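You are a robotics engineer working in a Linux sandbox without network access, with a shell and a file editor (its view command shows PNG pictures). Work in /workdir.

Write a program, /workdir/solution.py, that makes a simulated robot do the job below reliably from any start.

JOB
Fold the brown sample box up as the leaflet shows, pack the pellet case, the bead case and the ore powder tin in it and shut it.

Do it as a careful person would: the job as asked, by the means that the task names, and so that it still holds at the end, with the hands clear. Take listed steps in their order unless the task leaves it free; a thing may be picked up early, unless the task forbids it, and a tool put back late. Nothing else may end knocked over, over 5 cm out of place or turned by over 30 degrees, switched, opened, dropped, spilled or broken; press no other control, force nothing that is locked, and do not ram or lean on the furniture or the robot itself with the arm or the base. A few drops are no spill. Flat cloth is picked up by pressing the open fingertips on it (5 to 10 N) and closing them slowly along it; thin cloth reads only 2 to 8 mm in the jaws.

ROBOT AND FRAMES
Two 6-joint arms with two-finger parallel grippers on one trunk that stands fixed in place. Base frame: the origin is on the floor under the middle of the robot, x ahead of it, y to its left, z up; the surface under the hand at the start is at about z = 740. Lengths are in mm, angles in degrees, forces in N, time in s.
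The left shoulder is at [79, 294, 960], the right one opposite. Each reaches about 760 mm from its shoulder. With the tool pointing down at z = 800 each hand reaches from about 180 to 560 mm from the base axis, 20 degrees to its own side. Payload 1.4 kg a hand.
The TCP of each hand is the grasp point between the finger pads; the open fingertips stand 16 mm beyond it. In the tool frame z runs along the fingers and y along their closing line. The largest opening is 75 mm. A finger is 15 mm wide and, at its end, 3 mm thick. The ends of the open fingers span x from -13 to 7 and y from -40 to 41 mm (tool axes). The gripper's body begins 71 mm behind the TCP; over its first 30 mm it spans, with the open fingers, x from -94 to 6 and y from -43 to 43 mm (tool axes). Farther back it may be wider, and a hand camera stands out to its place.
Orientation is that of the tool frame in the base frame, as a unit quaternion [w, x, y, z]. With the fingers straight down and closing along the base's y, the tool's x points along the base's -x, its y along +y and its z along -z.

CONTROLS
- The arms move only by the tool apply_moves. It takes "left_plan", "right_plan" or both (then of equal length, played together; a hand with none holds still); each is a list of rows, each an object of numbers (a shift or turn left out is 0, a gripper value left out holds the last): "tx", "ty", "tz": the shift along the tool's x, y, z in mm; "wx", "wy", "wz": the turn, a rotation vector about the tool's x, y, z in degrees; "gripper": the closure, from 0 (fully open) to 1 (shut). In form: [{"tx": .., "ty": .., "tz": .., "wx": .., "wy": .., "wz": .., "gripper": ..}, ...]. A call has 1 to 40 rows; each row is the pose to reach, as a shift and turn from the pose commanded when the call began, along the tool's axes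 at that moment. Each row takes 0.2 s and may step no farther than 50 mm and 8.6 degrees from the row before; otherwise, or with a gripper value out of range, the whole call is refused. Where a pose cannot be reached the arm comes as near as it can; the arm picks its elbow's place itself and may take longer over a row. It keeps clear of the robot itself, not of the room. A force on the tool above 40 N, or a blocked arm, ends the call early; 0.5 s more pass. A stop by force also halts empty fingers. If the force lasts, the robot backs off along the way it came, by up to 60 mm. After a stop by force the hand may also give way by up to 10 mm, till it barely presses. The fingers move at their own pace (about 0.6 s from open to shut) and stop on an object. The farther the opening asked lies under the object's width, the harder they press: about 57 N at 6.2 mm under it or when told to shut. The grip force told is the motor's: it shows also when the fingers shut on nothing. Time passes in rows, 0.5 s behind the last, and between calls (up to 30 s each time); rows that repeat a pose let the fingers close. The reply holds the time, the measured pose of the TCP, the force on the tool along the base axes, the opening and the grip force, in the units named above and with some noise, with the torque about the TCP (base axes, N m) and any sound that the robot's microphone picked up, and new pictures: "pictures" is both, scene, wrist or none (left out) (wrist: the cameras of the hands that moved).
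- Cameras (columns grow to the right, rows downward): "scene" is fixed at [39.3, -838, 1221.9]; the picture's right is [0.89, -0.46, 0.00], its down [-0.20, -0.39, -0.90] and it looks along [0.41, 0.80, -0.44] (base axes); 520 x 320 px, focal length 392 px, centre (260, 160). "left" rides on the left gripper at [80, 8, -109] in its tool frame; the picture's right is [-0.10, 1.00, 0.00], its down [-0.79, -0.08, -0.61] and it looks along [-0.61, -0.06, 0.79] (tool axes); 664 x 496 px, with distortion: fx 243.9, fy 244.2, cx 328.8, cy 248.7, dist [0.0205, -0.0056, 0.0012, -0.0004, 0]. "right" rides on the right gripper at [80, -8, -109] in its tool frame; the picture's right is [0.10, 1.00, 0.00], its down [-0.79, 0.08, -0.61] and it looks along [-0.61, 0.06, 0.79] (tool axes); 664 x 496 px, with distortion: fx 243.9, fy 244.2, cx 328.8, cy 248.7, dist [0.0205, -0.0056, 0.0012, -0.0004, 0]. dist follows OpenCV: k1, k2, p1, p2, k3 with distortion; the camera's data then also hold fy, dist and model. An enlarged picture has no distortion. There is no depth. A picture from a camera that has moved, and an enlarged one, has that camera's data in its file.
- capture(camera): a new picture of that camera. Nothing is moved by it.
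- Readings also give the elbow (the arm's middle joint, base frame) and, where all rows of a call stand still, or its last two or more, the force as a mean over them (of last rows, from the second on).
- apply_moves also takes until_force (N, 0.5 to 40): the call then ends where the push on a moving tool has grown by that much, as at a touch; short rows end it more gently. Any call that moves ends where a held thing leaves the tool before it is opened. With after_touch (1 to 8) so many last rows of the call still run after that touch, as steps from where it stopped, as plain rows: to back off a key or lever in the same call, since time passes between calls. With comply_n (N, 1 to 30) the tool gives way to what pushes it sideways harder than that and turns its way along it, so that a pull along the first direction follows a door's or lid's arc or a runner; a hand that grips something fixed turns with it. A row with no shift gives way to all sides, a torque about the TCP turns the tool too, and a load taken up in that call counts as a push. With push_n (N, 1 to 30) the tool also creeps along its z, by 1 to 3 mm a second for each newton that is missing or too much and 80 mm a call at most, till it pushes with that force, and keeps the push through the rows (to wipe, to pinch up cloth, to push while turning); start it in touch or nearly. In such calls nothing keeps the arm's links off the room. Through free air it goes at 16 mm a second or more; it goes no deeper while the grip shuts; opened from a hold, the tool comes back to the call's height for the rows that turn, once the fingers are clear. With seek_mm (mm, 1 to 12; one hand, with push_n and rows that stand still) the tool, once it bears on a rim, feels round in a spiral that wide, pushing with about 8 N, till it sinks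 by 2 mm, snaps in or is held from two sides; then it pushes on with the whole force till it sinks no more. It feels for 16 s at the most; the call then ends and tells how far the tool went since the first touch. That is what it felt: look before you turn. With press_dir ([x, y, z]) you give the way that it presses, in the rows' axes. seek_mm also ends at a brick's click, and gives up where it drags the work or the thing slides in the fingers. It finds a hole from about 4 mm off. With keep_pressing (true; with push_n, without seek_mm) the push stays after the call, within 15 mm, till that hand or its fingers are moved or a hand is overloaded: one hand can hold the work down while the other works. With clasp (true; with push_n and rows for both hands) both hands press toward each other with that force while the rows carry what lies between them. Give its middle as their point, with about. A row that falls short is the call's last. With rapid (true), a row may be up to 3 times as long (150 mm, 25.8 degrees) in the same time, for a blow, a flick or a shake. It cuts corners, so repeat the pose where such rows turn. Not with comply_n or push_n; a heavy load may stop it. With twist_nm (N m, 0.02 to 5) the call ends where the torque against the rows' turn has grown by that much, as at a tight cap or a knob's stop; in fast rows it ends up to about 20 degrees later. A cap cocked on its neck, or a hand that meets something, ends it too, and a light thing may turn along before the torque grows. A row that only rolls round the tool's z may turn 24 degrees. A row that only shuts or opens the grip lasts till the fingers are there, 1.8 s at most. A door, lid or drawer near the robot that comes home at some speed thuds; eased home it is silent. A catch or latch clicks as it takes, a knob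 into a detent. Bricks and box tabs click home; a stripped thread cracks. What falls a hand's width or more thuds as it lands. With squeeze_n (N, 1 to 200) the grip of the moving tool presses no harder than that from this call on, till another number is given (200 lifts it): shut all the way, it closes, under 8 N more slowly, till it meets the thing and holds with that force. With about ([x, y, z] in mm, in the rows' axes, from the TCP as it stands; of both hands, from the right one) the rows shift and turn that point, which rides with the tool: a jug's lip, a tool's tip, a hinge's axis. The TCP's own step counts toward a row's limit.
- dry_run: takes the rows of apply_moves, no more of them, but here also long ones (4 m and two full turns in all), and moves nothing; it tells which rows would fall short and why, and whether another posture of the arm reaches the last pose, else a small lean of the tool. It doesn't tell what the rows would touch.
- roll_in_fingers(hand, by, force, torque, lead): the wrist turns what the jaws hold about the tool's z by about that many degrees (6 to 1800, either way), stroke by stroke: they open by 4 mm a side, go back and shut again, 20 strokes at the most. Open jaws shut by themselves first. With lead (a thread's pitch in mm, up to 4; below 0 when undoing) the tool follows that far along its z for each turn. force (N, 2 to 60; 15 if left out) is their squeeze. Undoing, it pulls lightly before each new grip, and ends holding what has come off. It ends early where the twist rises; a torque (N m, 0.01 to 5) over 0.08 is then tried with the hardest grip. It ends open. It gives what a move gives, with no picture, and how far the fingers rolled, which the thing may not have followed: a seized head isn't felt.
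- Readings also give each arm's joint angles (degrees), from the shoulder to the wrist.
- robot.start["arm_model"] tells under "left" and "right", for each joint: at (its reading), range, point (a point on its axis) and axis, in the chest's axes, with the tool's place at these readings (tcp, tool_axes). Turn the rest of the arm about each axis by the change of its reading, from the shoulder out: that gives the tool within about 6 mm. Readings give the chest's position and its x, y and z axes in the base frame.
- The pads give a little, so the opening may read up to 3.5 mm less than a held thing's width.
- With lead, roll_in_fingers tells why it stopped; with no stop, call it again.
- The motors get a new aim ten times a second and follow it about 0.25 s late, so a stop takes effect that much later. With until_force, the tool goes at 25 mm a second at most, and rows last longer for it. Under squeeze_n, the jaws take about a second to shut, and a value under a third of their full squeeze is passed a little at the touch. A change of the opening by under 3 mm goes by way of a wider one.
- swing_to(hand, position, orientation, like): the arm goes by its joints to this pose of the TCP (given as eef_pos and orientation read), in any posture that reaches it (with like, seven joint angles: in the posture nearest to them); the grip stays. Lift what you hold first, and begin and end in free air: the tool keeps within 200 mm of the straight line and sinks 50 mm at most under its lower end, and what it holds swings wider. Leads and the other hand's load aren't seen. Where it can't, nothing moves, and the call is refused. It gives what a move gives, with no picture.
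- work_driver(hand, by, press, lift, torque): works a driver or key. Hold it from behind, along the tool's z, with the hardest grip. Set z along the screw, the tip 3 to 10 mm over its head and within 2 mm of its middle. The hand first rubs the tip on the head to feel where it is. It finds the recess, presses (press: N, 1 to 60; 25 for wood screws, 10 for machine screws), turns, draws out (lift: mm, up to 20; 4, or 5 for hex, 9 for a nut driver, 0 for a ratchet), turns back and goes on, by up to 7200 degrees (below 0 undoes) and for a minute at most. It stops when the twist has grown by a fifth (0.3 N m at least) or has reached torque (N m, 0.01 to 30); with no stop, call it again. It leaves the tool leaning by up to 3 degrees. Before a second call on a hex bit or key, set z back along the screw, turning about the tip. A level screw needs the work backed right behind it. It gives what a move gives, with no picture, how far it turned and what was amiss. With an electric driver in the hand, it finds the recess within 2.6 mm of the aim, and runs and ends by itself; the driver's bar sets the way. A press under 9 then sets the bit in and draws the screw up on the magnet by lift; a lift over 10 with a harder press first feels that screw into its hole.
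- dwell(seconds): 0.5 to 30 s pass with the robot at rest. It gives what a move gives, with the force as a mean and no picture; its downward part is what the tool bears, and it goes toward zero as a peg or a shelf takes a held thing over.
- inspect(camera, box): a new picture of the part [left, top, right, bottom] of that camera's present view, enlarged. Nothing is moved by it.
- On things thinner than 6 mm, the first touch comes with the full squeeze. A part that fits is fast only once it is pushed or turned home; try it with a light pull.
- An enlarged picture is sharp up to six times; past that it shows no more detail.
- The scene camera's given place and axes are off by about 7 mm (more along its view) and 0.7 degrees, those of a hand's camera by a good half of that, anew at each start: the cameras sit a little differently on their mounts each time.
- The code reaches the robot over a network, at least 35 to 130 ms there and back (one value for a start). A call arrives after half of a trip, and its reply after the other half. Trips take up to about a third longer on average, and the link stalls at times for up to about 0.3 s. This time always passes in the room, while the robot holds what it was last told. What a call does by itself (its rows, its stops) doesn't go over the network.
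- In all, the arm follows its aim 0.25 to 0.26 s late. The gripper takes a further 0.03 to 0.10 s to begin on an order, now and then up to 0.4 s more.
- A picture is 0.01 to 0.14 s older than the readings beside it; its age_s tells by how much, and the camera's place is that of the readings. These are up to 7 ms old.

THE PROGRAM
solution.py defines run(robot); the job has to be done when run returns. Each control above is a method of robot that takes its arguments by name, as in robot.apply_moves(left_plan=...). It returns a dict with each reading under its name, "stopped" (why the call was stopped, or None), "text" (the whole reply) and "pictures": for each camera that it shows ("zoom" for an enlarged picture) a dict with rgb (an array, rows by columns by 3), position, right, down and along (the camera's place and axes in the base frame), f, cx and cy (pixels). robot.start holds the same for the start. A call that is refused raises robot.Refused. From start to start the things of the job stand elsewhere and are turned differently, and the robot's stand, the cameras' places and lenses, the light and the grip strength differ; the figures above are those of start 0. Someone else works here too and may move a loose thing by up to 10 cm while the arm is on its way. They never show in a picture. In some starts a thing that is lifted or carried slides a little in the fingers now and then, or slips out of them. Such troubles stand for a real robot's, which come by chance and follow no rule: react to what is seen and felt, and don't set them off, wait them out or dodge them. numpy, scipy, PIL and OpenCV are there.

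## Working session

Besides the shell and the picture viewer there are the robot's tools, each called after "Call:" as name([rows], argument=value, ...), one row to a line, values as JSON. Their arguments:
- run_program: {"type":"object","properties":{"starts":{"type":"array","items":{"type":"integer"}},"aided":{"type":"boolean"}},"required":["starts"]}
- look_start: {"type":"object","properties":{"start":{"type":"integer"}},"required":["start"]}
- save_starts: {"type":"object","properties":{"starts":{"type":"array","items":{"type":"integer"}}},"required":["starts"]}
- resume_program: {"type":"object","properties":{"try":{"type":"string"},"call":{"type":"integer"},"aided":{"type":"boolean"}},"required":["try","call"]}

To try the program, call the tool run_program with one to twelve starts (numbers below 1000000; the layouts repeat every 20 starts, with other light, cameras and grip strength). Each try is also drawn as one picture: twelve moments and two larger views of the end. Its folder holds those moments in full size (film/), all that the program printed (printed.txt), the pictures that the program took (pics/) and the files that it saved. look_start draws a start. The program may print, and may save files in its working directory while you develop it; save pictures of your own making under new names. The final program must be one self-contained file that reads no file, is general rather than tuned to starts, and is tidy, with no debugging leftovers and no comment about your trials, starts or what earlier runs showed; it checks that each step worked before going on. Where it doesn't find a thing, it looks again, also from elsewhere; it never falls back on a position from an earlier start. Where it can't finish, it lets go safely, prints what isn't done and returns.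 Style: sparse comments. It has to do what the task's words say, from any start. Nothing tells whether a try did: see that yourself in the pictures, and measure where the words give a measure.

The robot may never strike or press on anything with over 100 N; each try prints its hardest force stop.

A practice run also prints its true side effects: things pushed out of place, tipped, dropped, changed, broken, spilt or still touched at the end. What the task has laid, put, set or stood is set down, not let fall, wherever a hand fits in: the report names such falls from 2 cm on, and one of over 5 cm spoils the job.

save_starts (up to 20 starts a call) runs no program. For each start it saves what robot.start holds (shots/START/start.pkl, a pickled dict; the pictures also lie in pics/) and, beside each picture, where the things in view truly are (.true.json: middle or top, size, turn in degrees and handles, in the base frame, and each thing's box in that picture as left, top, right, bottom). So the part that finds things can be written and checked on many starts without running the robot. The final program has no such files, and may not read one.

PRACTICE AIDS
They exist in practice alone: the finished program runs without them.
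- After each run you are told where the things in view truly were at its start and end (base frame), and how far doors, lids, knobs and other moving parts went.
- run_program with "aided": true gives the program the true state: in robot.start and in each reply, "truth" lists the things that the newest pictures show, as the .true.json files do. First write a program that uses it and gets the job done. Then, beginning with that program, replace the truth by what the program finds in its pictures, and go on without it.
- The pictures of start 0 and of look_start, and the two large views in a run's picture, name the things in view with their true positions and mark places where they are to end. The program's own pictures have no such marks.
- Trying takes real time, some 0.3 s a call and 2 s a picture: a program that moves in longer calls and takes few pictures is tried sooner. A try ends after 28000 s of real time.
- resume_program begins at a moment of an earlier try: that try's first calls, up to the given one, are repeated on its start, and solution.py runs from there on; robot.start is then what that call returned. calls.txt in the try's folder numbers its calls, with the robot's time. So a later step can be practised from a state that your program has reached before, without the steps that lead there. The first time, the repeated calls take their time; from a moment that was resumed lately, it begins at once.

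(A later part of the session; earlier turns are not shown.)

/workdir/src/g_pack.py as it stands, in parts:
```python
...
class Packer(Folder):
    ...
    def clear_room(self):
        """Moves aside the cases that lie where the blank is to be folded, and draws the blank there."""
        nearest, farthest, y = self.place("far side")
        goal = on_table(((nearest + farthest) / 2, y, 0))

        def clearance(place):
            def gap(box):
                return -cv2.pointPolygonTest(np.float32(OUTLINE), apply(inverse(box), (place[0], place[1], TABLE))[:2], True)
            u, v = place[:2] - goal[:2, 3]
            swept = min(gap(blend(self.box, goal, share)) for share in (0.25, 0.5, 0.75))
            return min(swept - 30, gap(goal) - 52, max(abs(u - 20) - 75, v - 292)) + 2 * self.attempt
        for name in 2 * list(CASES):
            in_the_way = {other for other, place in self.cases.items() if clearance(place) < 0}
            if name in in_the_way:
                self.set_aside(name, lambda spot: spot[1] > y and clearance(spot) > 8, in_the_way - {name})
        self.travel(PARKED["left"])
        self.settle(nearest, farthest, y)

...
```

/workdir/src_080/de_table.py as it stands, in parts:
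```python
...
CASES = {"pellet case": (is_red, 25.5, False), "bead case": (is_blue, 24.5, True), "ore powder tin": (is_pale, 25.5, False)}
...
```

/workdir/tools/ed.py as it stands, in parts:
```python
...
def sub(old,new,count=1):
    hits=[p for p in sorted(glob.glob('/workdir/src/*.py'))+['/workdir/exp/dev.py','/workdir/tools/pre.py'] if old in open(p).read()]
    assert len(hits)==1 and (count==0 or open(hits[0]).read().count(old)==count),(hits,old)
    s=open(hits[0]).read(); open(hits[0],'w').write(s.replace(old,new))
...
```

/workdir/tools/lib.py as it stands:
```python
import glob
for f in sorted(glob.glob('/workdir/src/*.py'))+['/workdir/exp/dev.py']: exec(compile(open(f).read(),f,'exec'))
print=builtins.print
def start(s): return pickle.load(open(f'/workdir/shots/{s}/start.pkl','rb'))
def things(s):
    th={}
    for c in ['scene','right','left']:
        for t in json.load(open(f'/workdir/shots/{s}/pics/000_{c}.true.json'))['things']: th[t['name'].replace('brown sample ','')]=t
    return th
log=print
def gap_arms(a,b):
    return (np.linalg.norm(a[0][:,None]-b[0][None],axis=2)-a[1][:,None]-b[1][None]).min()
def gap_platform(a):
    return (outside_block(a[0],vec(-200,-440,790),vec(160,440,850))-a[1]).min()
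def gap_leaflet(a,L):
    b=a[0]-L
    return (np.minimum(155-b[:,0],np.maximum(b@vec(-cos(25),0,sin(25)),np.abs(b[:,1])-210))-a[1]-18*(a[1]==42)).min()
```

```bash
cd /workdir; cat tools/park2.py; cat tools/mk.sh
```

```text
import sys; sys.path.insert(0,'tools')
from lib import *
rng=np.random.default_rng(0)
def bring(self,name,spots):
    for lean in (18,30):
        for s in spots:
            if self.hand_yaw(name,s,lean,64) is not None:
                pick=[l for l in (18,30,40,48) if self.hand_yaw(name,self.cases[name],l,OPEN,True) is not None][:1]
                self.cases[name]=vec(*(s[:2]+rng.normal(0,3,2)),rng.uniform(0,90)); print(' ',name[:4],pick,s[:2],lean,end=''); return
Packer.bring=bring; Packer.travel=Packer.settle=lambda *a:None
for a in sys.argv[2:]:
  for k in range(int(sys.argv[1])):
    d=glob.glob(f'runs/{a}*')[0]; n=re.search(r'== clear_room #(\d+)',open(d+'/out.txt').read())[1]
    job=loads(f'{d}/state_{n}.pkl')
    if k:
        sh=vec(*rng.uniform(-7,7,2),0); job.leaflet=job.leaflet+sh; job.box=pose(p=sh)@job.box; job.cases={n:p+sh for n,p in job.cases.items()}
        job.table=np.roll(job.table,rng.integers(-1,2,2),(0,1))
    print(a,end='')
    for job.attempt in range(6):
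        try: job.clear_room(); break
        except Trouble as t: print(' !',end='')
    print()
#!/bin/bash
cd /workdir; cat src/*.py exp/dev.py exp/$1.py > solution.py; python3 -m py_compile solution.py; date +%T
```

```bash
cd /workdir; cp src/g_pack.py /tmp/g_old.py; time python3 tools/park2.py 14 081_start67; PYTHONPATH=tools python3 - <<'E'
from ed import *
sub("for name in 2 * list(CASES):","for name in 2 * sorted(CASES, key=lambda name: -self.cases[name][0]):")
E
time python3 tools/park2.py 14 081_start67
```

```text
081_start67  pell [18] [495. 110.] 18  bead [18] [570. 110.] 18  ore  [30] [540.  35.] 18
081_start67  pell [18] [510. 110.] 18  bead [18] [570.  80.] 18 !  ore  [30] [555. -10.] 30
081_start67  pell [18] [495. 110.] 18  bead [18] [555.  65.] 18 ! ! !  ore  [30] [570. -10.] 30
081_start67  pell [18] [510. 110.] 18  bead [18] [570.  65.] 18 ! ! ! !  ore  [30] [255. 110.] 18
081_start67  pell [18] [510. 110.] 18  bead [18] [570.  65.] 18 ! ! !  ore  [18] [555. -10.] 30
081_start67  pell [18] [510. 110.] 18  bead [18] [570.  65.] 18 !  ore  [30] [555. -10.] 30
081_start67  pell [18] [270. 125.] 18  bead [18] [480. 110.] 18  ore  [30] [525.  50.] 18
081_start67  pell [18] [270. 125.] 18  bead [18] [480. 110.] 18  ore  [30] [540.  50.] 18
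081_start67  pell [18] [270. 125.] 18  bead [18] [480. 110.] 18  ore  [30] [540.  50.] 18
081_start67  pell [18] [270. 125.] 18  bead [18] [480. 110.] 18  ore  [30] [540.  50.] 18
081_start67  pell [18] [495. 110.] 18  bead [18] [600.  95.] 30  ore  [30] [540.  35.] 18
081_start67  pell [18] [495. 110.] 18  bead [18] [570.  80.] 18  ore  [30] [555.   5.] 30
081_start67  pell [18] [510. 110.] 18  bead [18] [570.  65.] 18 ! ! !  ore  [30] [555. -10.] 30
081_start67  pell [18] [270. 125.] 18  bead [18] [480. 110.] 18  ore  [30] [540.  50.] 18
081_start67  ore  [30] [495. 110.] 18  bead [18] [570. 110.] 18  pell [18] [540.  35.] 18
081_start67  ore  [30] [510. 110.] 18  bead [18] [555.  50.] 18 !  pell [18] [615.  95.] 30
081_start67  ore  [30] [495. 110.] 18  bead [18] [540.  35.] 18  pell [18] [570. 110.] 30
081_start67  ore  [30] [510. 110.] 18  bead [18] [540.  35.] 18  pell [18] [600.  95.] 30
081_start67  ore  [18] [510. 110.] 18  bead [18] [555.  35.] 18  pell [18] [600. 110.] 30
081_start67  ore  [30] [510. 110.] 18  bead [18] [540.  35.] 18  pell [18] [600.  95.] 30
081_start67  ore  [30] [270. 125.] 18  bead [18] [480. 110.] 18  pell [18] [525.  50.] 18
081_start67  ore  [30] [270. 125.] 18  bead [18] [480. 110.] 18  pell [18] [540.  50.] 18
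081_start67  ore  [30] [270. 125.] 18  bead [18] [480. 110.] 18  pell [18] [540.  50.] 18
081_start67  ore  [30] [270. 125.] 18  bead [18] [480. 110.] 18  pell [18] [540.  50.] 18
081_start67  ore  [30] [495. 110.] 18  bead [18] [540.  35.] 18  pell [18] [600.  95.] 30
081_start67  ore  [30] [495. 110.] 18  bead [18] [540.  35.] 18  pell [18] [585. 110.] 30
081_start67  ore  [30] [510. 110.] 18  bead [18] [540.  35.] 18  pell [18] [600.  95.] 30
081_start67  ore  [30] [270. 125.] 18  bead [18] [480. 110.] 18  pell [18] [540.  50.] 18
real	0m28.720s
user	0m28.819s
sys	0m0.096s

real	0m27.794s
user	0m27.900s
sys	0m0.092s
```

```bash
cd /workdir; ls -d runs/078_start* runs/081_start* | xargs -n1 basename > /tmp/l.txt; cat /tmp/l.txt | tr '\n' ' '; echo; python3 tools/park2.py 2 $(head -12 /tmp/l.txt) > /tmp/p1.txt & python3 tools/park2.py 2 $(tail -12 /tmp/l.txt) > /tmp/p2.txt; wait; cat /tmp/p1.txt /tmp/p2.txt
```

```text
078_start60 078_start62 078_start63 078_start65 078_start68 078_start69 078_start71 078_start72 078_start73 078_start75 078_start77 078_start78 081_start61 081_start64 081_start66 081_start67 081_start70 081_start74 081_start76 081_start79 081_start83 081_start89 081_start92 081_start97 
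078_start60
078_start60
078_start62  ore  [18] [510.  95.] 18  pell [18] [435. 170.] 18
078_start62  ore  [18] [510.  95.] 18  pell [18] [435. 170.] 18
078_start63
078_start63
078_start65  pell [18] [465. 170.] 18
078_start65  pell [18] [510. 125.] 18
078_start68  pell [18] [465. 170.] 18
078_start68  pell [18] [480. 170.] 18
078_start69  pell [18] [390. 170.] 18  bead [18] [300. 140.] 18
078_start69  pell [18] [390. 170.] 18  bead [18] [300. 140.] 18
078_start71  pell [18] [510. 110.] 18  bead [18] [570. 155.] 18  ore  [18] [570.  65.] 18
078_start71  pell [18] [510. 125.] 18  bead [18] [585. 155.] 18  ore  [18] [555.  65.] 18
078_start72  bead [18] [300. 140.] 18  pell [18] [555.  50.] 18
078_start72  bead [18] [300. 140.] 18  pell [18] [555.  50.] 18
078_start73  pell [18] [450. 125.] 18
078_start73  pell [18] [330. 170.] 18
078_start75  ore  [18] [450. 170.] 18
078_start75
078_start77
078_start77
078_start78
078_start78
081_start61
081_start61
081_start64
081_start64
081_start66
081_start66
081_start67  ore  [30] [495. 110.] 18  bead [18] [570. 110.] 18  pell [18] [555.  20.] 30
081_start67  ore  [30] [495. 110.] 18  bead [18] [570.  80.] 18  pell [18] [555. -10.] 30
081_start70
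081_start70
081_start74  ore  [18] [480. 140.] 18  bead [18] [300. 140.] 18
081_start74  ore  [18] [480. 140.] 18  bead [18] [300. 140.] 18
081_start76  bead [18] [495.  80.] 18  ore  [18] [255. 125.] 18
081_start76  bead [18] [495.  80.] 18  ore  [18] [465. 155.] 18
081_start79  bead [18] [510. 110.] 18  pell [18] [585.  95.] 18
081_start79  bead [18] [495. 125.] 18  pell [18] [555.  65.] 18
081_start83
081_start83
081_start89  pell [18] [390. 170.] 18  bead [18] [300. 140.] 18
081_start89  pell [18] [390. 170.] 18  bead [18] [300. 140.] 18
081_start92  bead [18] [555.  50.] 18  pell [18] [615. 155.] 30
081_start92  bead [18] [525.  65.] 18  pell [18] [600.  80.] 30
081_start97
081_start97
```

```bash
cd /workdir; cat src/a_geom.py src/b_view.py src/c_arm.py src/cb_box.py
```

```text
import re
from contextlib import suppress
from functools import cached_property
from types import SimpleNamespace

import numpy as np
import cv2
from scipy.spatial.transform import Rotation
from scipy.optimize import least_squares
from scipy import ndimage

HANDS = ("left", "right")
X, Y, Z = np.eye(3)


def vec(*values):
    return np.array(values, float)


def unit(v):
    v = np.asarray(v, float)
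    return v / np.linalg.norm(v)


def turn(vector):
    return cv2.Rodrigues(np.asarray(vector, float))[0]


def about(axis, degrees):
    return turn(unit(axis) * np.radians(degrees))


def turn_of(R):
    return Rotation.from_matrix(R).as_rotvec()


def pose(R=np.eye(3), p=(0, 0, 0)):
    T = np.eye(4)
    T[:3, :3], T[:3, 3] = R, p
    return T


def inverse(T):
    return pose(T[:3, :3].T, -T[:3, :3].T @ T[:3, 3])


def apply(T, points):
    return np.asarray(points, float) @ T[:3, :3].T + T[:3, 3]


def hinge(point, axis, degrees):
    R = about(axis, degrees)
    return pose(R, np.asarray(point, float) - R @ point)


def blend(A, B, s):
    R = A[:3, :3] @ turn(s * turn_of(A[:3, :3].T @ B[:3, :3]))
    return pose(R, A[:3, 3] + s * (B[:3, 3] - A[:3, 3]))


def apart(A, B):
    return np.linalg.norm(A[:3, 3] - B[:3, 3]), np.degrees(np.linalg.norm(turn_of(A[:3, :3].T @ B[:3, :3])))


def read_pose(reply, hand):
    w, x, y, z = reply[hand + "_orientation"]
    return pose(Rotation.from_quat([x, y, z, w]).as_matrix(), reply[hand + "_eef_pos"])


def read_joints(reply, hand):
    return np.delete(np.array(reply[hand + "_joint angles"], float), 2)


class Chain:
    """Kinematics of one arm; joint angles in degrees."""

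    def __init__(self, start, hand):
        model = start["arm_model"][hand]
        chest = np.array(start["chest position"], float)
        self.at, self.limits, self.points, self.axes = (
            np.delete(np.array(model[key], float), 2, axis=0) for key in ("at", "range", "point", "axis"))
        self.points += chest
        self.axes /= np.linalg.norm(self.axes, axis=1)[:, None]
        self.tool = pose(Rotation.from_matrix(np.array(model["tool_axes"]).T).as_matrix(), model["tcp"] + chest)

    def forward(self, q):
        R, p = np.eye(3), np.zeros(3)
        points, axes = np.empty((6, 3)), np.empty((6, 3))
        for i, angle in enumerate(np.radians(q - self.at)):
            points[i], axes[i] = R @ self.points[i] + p, R @ self.axes[i]
            R = R @ turn(self.axes[i] * angle)
            p = points[i] - R @ self.points[i]
        return pose(R, p) @ self.tool, points, axes

    def jacobian(self, q):
        T, points, axes = self.forward(q)
        return T, np.vstack([np.cross(axes, T[:3, 3] - points).T, axes.T])

    def solve(self, goal, q, offset=0.0):
        """Joint angles for the goal, and the miss; at a joint's limit, the position counts more than the posture."""
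        low, high = self.limits[:, 0] + np.maximum(offset, -1) + 1.5, self.limits[:, 1] + np.minimum(offset, 1) - 1.5
        low[2] += 31  # with a straighter elbow, friction reads as a large force
        q, weight = np.clip(q, low, high), vec(1, 1, 1, 60, 60, 60)
        for _ in range(40):
            T, J = self.jacobian(q)
            miss = weight * np.r_[goal[:3, 3] - T[:3, 3], turn_of(goal[:3, :3] @ T[:3, :3].T)]
            J = J * weight[:, None]
            for _ in range(2):
                step = np.degrees(np.linalg.solve(J.T @ J + 25 * np.eye(6), J.T @ miss))
                J[:, ((q <= low) & (step < 0)) | ((q >= high) & (step > 0))] = 0
            if np.abs(step).max() < 0.003:
                break
            q = np.clip(q + step * min(1, 25 / np.abs(step).max()), low, high)
        return q, np.linalg.norm(miss)


# One finger's outline as its hand camera sees it, in the tool frame with the jaws shut.
FINGER_OUTLINE = np.array([(6.81, 22.82, -51), (6.37, 6.99, -12.17), (6.08, 2.35, 15.19), (5.26, -0.04, 15.61),
                           (-6.79, -0.44, 14.52), (-46.21, 1.57, -31)])


class View:
    """A hand camera's picture, with its lens and its place."""

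    def __init__(self, picture, arm):
        self.hand, self.q, self.heading, self.width, self.pose = arm.hand, arm.q, arm.heading, arm.width, arm.camera()
        self.rgb = np.array(picture["rgb"], np.float32)
        grey = self.rgb[-96:-6, 260:400].mean((0, 1)) + 1  # the gripper's body gives the white balance
        self.rgb *= grey[1] / grey
        self.soft = cv2.GaussianBlur(self.rgb, (0, 0), 0.9)
        self.f = vec(picture["f"], picture.get("fy", picture["f"]))
        self.centre = vec(picture["cx"], picture["cy"]) - 0.5
        self.dist = np.array(picture.get("dist", np.zeros(5)), float)

    @cached_property
    def covered(self):
        covered = np.pad(np.zeros_like(self.rgb[6:-6, 6:-6, 0], np.uint8), 6, constant_values=1)
        covered[345:, 215:445] = 1
        for side in (-1, 1):
            corners = self.project((FINGER_OUTLINE + self.width / 2 * Y) * (1, side, 1), MOUNT[self.hand])
            corners = cv2.convexHull(np.int32(np.vstack([corners, corners[0] + (20 * side, 40), corners[-1] + (0, 150)])))
            cv2.polylines(cv2.fillPoly(covered, [corners], 1), [corners], True, 1, 20)
        return covered

    def pixels(self, points):
        """Pixels of points given in the camera's frame."""
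        xy = np.clip(points[..., :2] / np.maximum(points[..., 2:], 1.0), -2, 2)
        x, y = xy[..., 0], xy[..., 1]
        k1, k2, p1, p2 = self.dist[:4]
        r2 = np.minimum(x * x + y * y, 3.5)
        gain = 1 + k1 * r2 + k2 * r2 * r2
        bent = np.stack([x * gain + 2 * p1 * x * y + p2 * (r2 + 2 * x * x),
                         y * gain + p1 * (r2 + 2 * y * y) + 2 * p2 * x * y], -1)
        return np.where(points[..., 2:] > 1.0, bent * self.f + self.centre, -1e3)

    def project(self, points, camera=None):
        return self.pixels(apply(inverse(self.pose if camera is None else camera), points))

    def sample(self, image, points):
        pixels = self.project(points).astype(np.float32).reshape(-1, points.shape[-2], 2)
        return cv2.remap(image, pixels, None, cv2.INTER_LINEAR).reshape(points.shape[:-1] + image.shape[2:])

    def shows(self, pixels):
        """Whether the pixels lie in the picture and beside the gripper."""
        columns, rows = np.int32(np.clip(pixels, 0, np.subtract(self.covered.shape[::-1], 1))).T
        return self.covered[rows, columns] == 0


TABLE = 740.0
OPEN = 75.0
TIP = pose(p=(0, 0, 16))
MOUNT = {"left": pose(turn(np.radians((-28.45, -31.38, 91.78))), (80.0, 7.85, -109.3)),
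         "right": pose(turn(np.radians((-30.57, -27.73, 81.11))), (80.2, -7.85, -109.7))}
STIFFNESS = np.radians(vec(80, 80, 80, 10, 10, 10))  # N m per degree
FRICTION = vec(0.24, 0.72, 0.45, 0.37, 0.31, 0.35)  # degrees by which a joint trails its command
ERROR_SPREAD = np.array([
    (1.0, 1.0, 1.0, 2.5, 2.5, 2.5),  # joint zeros
    (2.5, 2.5, 5.0, 0.3, 0.3, 0.3),  # camera mount
    (3.0, 3.0, 3.0, 0.8, 0.8, 0.01),  # arm base
    (0.01, 0.08, 0.2, 0.4, 0.4, 0.01),  # sag per N m
    (0.1, 0.03, 0.03, 0.05, 0.1, 0.1),  # backlash
    (1.0, 1.0, 1.0, 1.0, 1.0, 0.5)])  # gain in percent
ERROR_MEAN = np.zeros((6, 6))
ERROR_MEAN[3] = (0, 0.08, 0.2, 0.4, 0.4, 0)
ERROR_MEAN[4] = (0.1, 0, 0, 0, 0.03, 0.05)

# Balls (x, y, z, radius) that cover one finger and the rest of the hand, in the tool frame.
FINGER_BALLS = np.array([(3, 0, 13, 3), (-3, 0, 13, 3), (2, 1, 4, 4), (-10, 1, 4, 4), (2, 2, -6, 4), (-19, 1, -6, 4),
                         (0, 4, -18, 6), (-15, 4, -18, 5), (-29, 2, -18, 4), (-2, 8, -32, 8), (-22, 7, -32, 7),
                         (-42, 4, -32, 6), (-5, 13, -49, 11), (-30, 12, -50, 11), (-60, 8, -48, 9), (-88, 8, -56, 9)], float)
HAND_BALLS = np.array([(x, y, -72, 15) for x in (-9, -34, -58, -83) for y in (-27, 0, 27)]
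                      + [(-44, 0, z, 31) for z in (-100, -130, -160)] + [(-85, 0, -98, 16)]
                      + [(x, 0, -122, 7) for x in (0, 20, 40, 60)] + [(88, 0, -120, 24), (-44, 0, -195, 65)], float)


def nudge(x):
    return pose(turn(np.radians(x[3:6])), x[:3])


class Way:
    """A waypoint: the fingertips' pose, the opening, and the force (N) and moment (N m) to exert there."""

    def __init__(self, T, width=None, force=(0, 0, 0), moment=(0, 0, 0)):
        self.T, self.width, self.force, self.moment = T, width, vec(*force), vec(*moment)

    def toward(self, other, s):
        return Way(blend(self.T, other.T, s), self.width if other.width is None else other.width,
                   self.force + s * (other.force - self.force), self.moment + s * (other.moment - self.moment))

    def moved(self, shift=(0, 0, 0), width=None, force=(0, 0, 0)):
        return Way(pose(p=shift) @ self.T, self.width if width is None else width, force)

    def balls(self):
        """Centres and radii of balls that cover the hand."""
        finger = FINGER_BALLS + (0, self.width / 2, 0, 0)
        balls = np.vstack([finger, finger * (1, -1, 1, 1), HAND_BALLS])
        return apply(self.T @ inverse(TIP), balls[:, :3]), balls[:, 3]


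class Trouble(Exception):
    """A step has not worked."""


class Arm:
    """One arm: where its fingertips truly are, and what to command so that they get somewhere."""

    def __init__(self, start, hand):
        self.hand = hand
        self.chain = Chain(start, hand)
        self.errors = ERROR_MEAN.copy()
        self.sent = self.wanted = self.chain.at.copy()
        self.heading, self.checks = np.zeros(6), 10
        self.read(start)
        self.way = Way(self.tip(), self.width)

    def read(self, reply):
        self.q = read_joints(reply, self.hand)
        self.width = reply[self.hand + "_width"]
        self.grip_force = reply[self.hand + "_grasp_force"]

    def weight_torque(self, q):
        T, points, axes = self.chain.forward(q)
        centres = np.array([points[0], (points[1] + points[2]) / 2, (points[2] + points[3]) / 2,
                            (points[3] + points[4]) / 2, points[5], apply(T, (-44, 0, -90))])
        weights = 0.00981 * vec(0, 1.4, 1.0, 0.45, 0.35, 0.6)
        beyond = np.triu(np.ones((6, 6))) * weights
        levers = beyond @ centres - beyond.sum(1)[:, None] * points
        return axes[:, 1] * levers[:, 0] - axes[:, 0] * levers[:, 1]

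    def bend(self, q, heading, errors):
        middle = vec(20, 40, 80, 50, 90, 0)
        return errors[0] + errors[3] * self.weight_torque(q) - errors[4] * heading + errors[5] * (q - middle) / 100

    def stand(self, errors):
        shoulder = pose(p=self.chain.points[0])
        return shoulder @ nudge(errors[2]) @ inverse(shoulder)

    def tool(self, q, heading, errors):
        return self.stand(errors) @ self.chain.forward(q + self.bend(q, heading, errors))[0]

    def tip(self):
        lag = self.sent - self.q
        load = STIFFNESS * (lag - np.clip(lag, -FRICTION, FRICTION))
        return self.tool(self.q - self.errors[3] * load / 2, self.heading, self.errors) @ TIP

    def mount(self, errors=None):
        return MOUNT[self.hand] @ nudge((self.errors if errors is None else errors)[1])

    def camera(self):
        return self.tip() @ inverse(TIP) @ self.mount()

    def joints_for(self, T, near):
        goal = inverse(self.stand(self.errors)) @ T @ inverse(TIP)
        bend = self.bend(near, np.zeros(6), self.errors)
        links, miss = self.chain.solve(goal, near + bend, bend)
        return links - self.bend(links - bend, np.zeros(6), self.errors), miss

    def reach(self, T):
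        return min((self.joints_for(T, np.r_[self.wanted[:5], roll]) for roll in (-80, 0, 80)), key=lambda result: result[1])

    def command(self, q, way):
        """Joint command that brings the motors to q against friction and the force."""
        self.heading = np.clip(self.heading + (q - self.wanted) / 0.15, -1, 1)
        self.wanted = q
        T, points, axes = self.chain.forward(q)
        torque = np.cross(axes, (T @ TIP)[:3, 3] - points) @ way.force / 1000 + axes @ way.moment
        lead = torque * (1 / STIFFNESS + self.errors[3] / 2)
        lead /= max(1, np.abs(lead).max() / 9.5, abs(lead[1:4].sum()) / 17)  # more would count as a blocked arm
        low, high = self.chain.limits.T + [[0.5], [-0.5]]
        forced_out = ((self.sent < low - 0.3) | (self.sent > high + 0.3)).any()
        command = np.clip(self.sent if forced_out else q + FRICTION * self.heading + lead, low, high)
        shift, angle = apart(self.chain.forward(self.sent)[0], self.chain.forward(command)[0])
        return self.sent + (command - self.sent) / max(1, shift / 46, angle / 8)

    def plan(self, rows):
        """The rows in the robot's terms, and the arm's command before them and after each."""
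        origin, plan, states = inverse(self.chain.forward(self.sent)[0]), [], [(self.sent, self.wanted, self.way)]
        for q, way in rows:
            self.sent, self.way = self.command(q, way), way
            step = origin @ self.chain.forward(self.sent)[0]
            values = *step[:3, 3], *np.degrees(turn_of(step[:3, :3])), np.clip(1 - way.width / OPEN, 0, 1)
            plan.append(dict(zip(("tx", "ty", "tz", "wx", "wy", "wz", "gripper"), map(float, values))))
            states.append((self.sent, self.wanted, self.way))
        return plan, states

    def halt(self):
        """After a stop the robot's command lies near the measured pose."""
        self.sent = self.wanted = self.q
        self.way, self.checks = Way(self.tip(), self.way.width), 0.3

    def recall(self):
        """In free air the readings show where the command lies."""
        surprise = self.q + FRICTION * self.heading - self.sent
        self.checks = 1 if (np.abs(surprise) > 2 * FRICTION + 1.2).any() else self.checks + 1
        self.sent = self.sent + surprise / min(self.checks, 20)


class Body:
    """Both arms, moved by the true poses of their fingertips."""

    def __init__(self, robot):
        self.robot = robot
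        self.arms = {hand: Arm(robot.start, hand) for hand in HANDS}
        self.clicks = 0

    def send(self, rows, **options):
        """One call of the robot; gives why it was stopped, and the hand and row that fell short."""
        def rewind(row):
            for hand, (_, states) in planned.items():
                self.arms[hand].sent, self.arms[hand].wanted, self.arms[hand].way = states[row]
        planned = {hand: self.arms[hand].plan(some) for hand, some in rows.items()}
        try:
            reply = self.robot.apply_moves(**{hand + "_plan": plan for hand, (plan, _) in planned.items()}, **options)
        except self.robot.Refused:
            rewind(0)
            raise Trouble("a move was refused")
        for arm in self.arms.values():
            arm.read(reply)
        self.clicks += "".join(re.findall("heard:.*", reply["text"])).count("click")
        short = re.search(r"(?P<hand>left|right) hand out of reach.*?rows? (?P<row>\d+)", reply["text"])
        if short:
            rewind(int(short["row"]))
        return reply["stopped"] or "", short

    def play(self, rows, **options):
        """rows: for each hand a list of (joint angles, waypoint). Goes on where a call has ended early for a harmless reason."""
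        count = max(map(len, rows.values()))
        rows = {hand: some + some[-1:] * (count - len(some)) for hand, some in rows.items()}
        first = breaks = 0
        while first < count:
            stopped, short = self.send({hand: some[first:first + 40] for hand, some in rows.items()}, **options)
            for hand, arm in self.arms.items():
                if stopped or (short and hand == short["hand"]):
                    rows.setdefault(hand, [(arm.wanted, arm.way)] * count)
                    arm.halt()
            breaks += bool(stopped or short)
            if breaks > 5 or (stopped and "left the tool" not in stopped):
                raise Trouble("an arm was held up")
            first += int(re.search(r"\d+", stopped)[0]) - 1 if stopped else int(short["row"]) if short else 40

    def move(self, speed=60, hold=0, **options):
        """Straight moves through the waypoints given as left= and right=, in step with each other."""
        paths = {hand: options.pop(hand) for hand in HANDS if hand in options}
        paths = {hand: path if isinstance(path, list) else [path] for hand, path in paths.items()}
        rows = {hand: [(self.arms[hand].wanted, self.arms[hand].way)] for hand in paths}
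        for k in range(max(map(len, paths.values()))):
            legs = {hand: (rows[hand][-1][1], path[min(k, len(path) - 1)]) for hand, path in paths.items()}
            count = 1
            for a, b in legs.values():
                shift, angle = apart(a.T, b.T)
                count = max(count, shift / (0.2 * speed), angle / min(5, 0.1 * speed), np.linalg.norm(a.force - b.force) / 3)
            count = int(np.ceil(count))
            for hand, (a, b) in legs.items():
                for s in np.arange(1, count + 1) / count:
                    way = a.toward(b, s)
                    q, miss = self.arms[hand].joints_for(way.T, rows[hand][-1][0])
                    if miss > 16:
                        raise Trouble(f"the {hand} hand cannot reach {way.T[:3, 3].round()}")
                    rows[hand].append((q, way))
        self.play({hand: some[1:] + some[-1:] * hold for hand, some in rows.items()}, **options)

    def swing(self, **goals):
        """Moves through free air, joint by joint, easing in and out."""
        rows = {}
        for hand, way in goals.items():
            arm = self.arms[hand]
            q, miss = arm.reach(way.T)
            if miss > 9:
                raise Trouble(f"the {hand} hand cannot reach {way.T[:3, 3].round()}")
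            way = Way(way.T, arm.way.width if way.width is None else way.width)
            poses = [arm.chain.forward(arm.wanted + s * (q - arm.wanted))[0] for s in np.linspace(0, 1, 9)]
            shift, angle = 8 * np.max([apart(a, b) for a, b in zip(poses, poses[1:])], axis=0)
            count = int(max(shift / 21, angle / 4)) + 3
            eased = (1 - np.cos(np.pi * np.arange(1, count + 1) / count)) / 2
            rows[hand] = [(arm.wanted + s * (q - arm.wanted), way) for s in eased]
        self.play(rows)
        for hand in goals:
            self.arms[hand].recall()

    def look(self, hand):
        reply = self.robot.dwell(seconds=0.5)
        for arm in self.arms.values():
            arm.read(reply)
        return View(self.robot.capture(camera=hand)["pictures"][hand], self.arms[hand])


CARD = 2.9
# The box frame: origin under the floor's middle, x away from the robot, y toward the front wall.
# For each panel of the flat blank: its parent, a point of its crease, the way outward from there, its corners.
PANELS = {
    "floor": (None, (0, 0), (1, 0), [(84.4, -89.3), (84.4, 89.3), (-84.4, 89.3), (-84.4, -89.3)]),
    "front": ("floor", (0, 89.3), (0, 1), [(86, 89.3), (86, 142.6), (-86, 142.6), (-86, 89.3)]),
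    "top": ("front", (0, 142.6), (0, 1), [(81, 142.6), (81, 148.6), (-81, 148.6), (-81, 142.6)]),
    "inner": ("top", (0, 148.6), (0, 1), [(80.9, 148.6), (78.1, 199.2), (-78.1, 199.2), (-80.9, 148.6)]),
    "back": ("floor", (0, -89.3), (0, -1), [(-86, -89.3), (-86, -142.7), (86, -142.7), (86, -89.3)]),
    "lid": ("back", (0, -142.7), (0, -1), [(-78.6, -142.7), (-78.6, -310), (78.6, -310), (78.6, -142.7)]),
    "flap": ("lid", (0, -310), (0, -1), [(-74.2, -310), (-62.8, -353.5), (62.8, -353.5), (74.2, -310)])}
SIDES = {"far": 1, "near": -1}
ENDS = {"front": 1, "back": -1}
for side, u in SIDES.items():
    PANELS[side + " side"] = ("floor", (u * 84.4, 0), (u, 0),
                              (vec((84.4, -85.5), (136.5, -85.5), (136.5, 85.5), (84.4, 85.5)) * (u, 1))[::u])
    PANELS[side + " wing"] = ("lid", (u * 78.6, -241), (u, 0),
                              (vec((78.6, -302.8), (124, -284.8), (124, -197.5), (118.1, -185), (109.4, -170),
                                   (97.8, -156), (86, -149), (78.6, -149)) * (u, 1))[::u])
    for end, v in ENDS.items():
        PANELS[f"{side} {end} ear"] = (side + " side", (u * 111, v * 85.5), (0, v),
                                       (vec((134.6, 85.5), (134.6, 125.2), (124.5, 145.2), (87.5, 145.2),
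                                            (87.5, 85.5)) * (u, v))[::u * v])


def flat_crease(name):
    """A crease's frame in the flat blank: x outward over the panel, y along the crease, z up."""
    _, point, outward, _ = PANELS[name]
    return pose(np.column_stack([(*outward, 0), np.cross(Z, (*outward, 0)), Z]), (*point, CARD / 2))


CREASES = {name: flat_crease(name) for name in PANELS}
HINGES = list(PANELS)[1:]


def folded(angles):
    """For each panel, what takes its points from the flat blank to where the folds put them."""
    frames = {"floor": np.eye(4)}
    for name in HINGES:
        frames[name] = frames[PANELS[name][0]] @ hinge(CREASES[name][:3, 3], -CREASES[name][:3, 1], angles.get(name, 0))
    return frames


def borne_by(name, apart_from=()):
    """A panel and those that hang on it."""
    children = [child for child in HINGES if PANELS[child][0] == name and child not in apart_from]
    return [name] + [panel for child in children for panel in borne_by(child, apart_from)]
```

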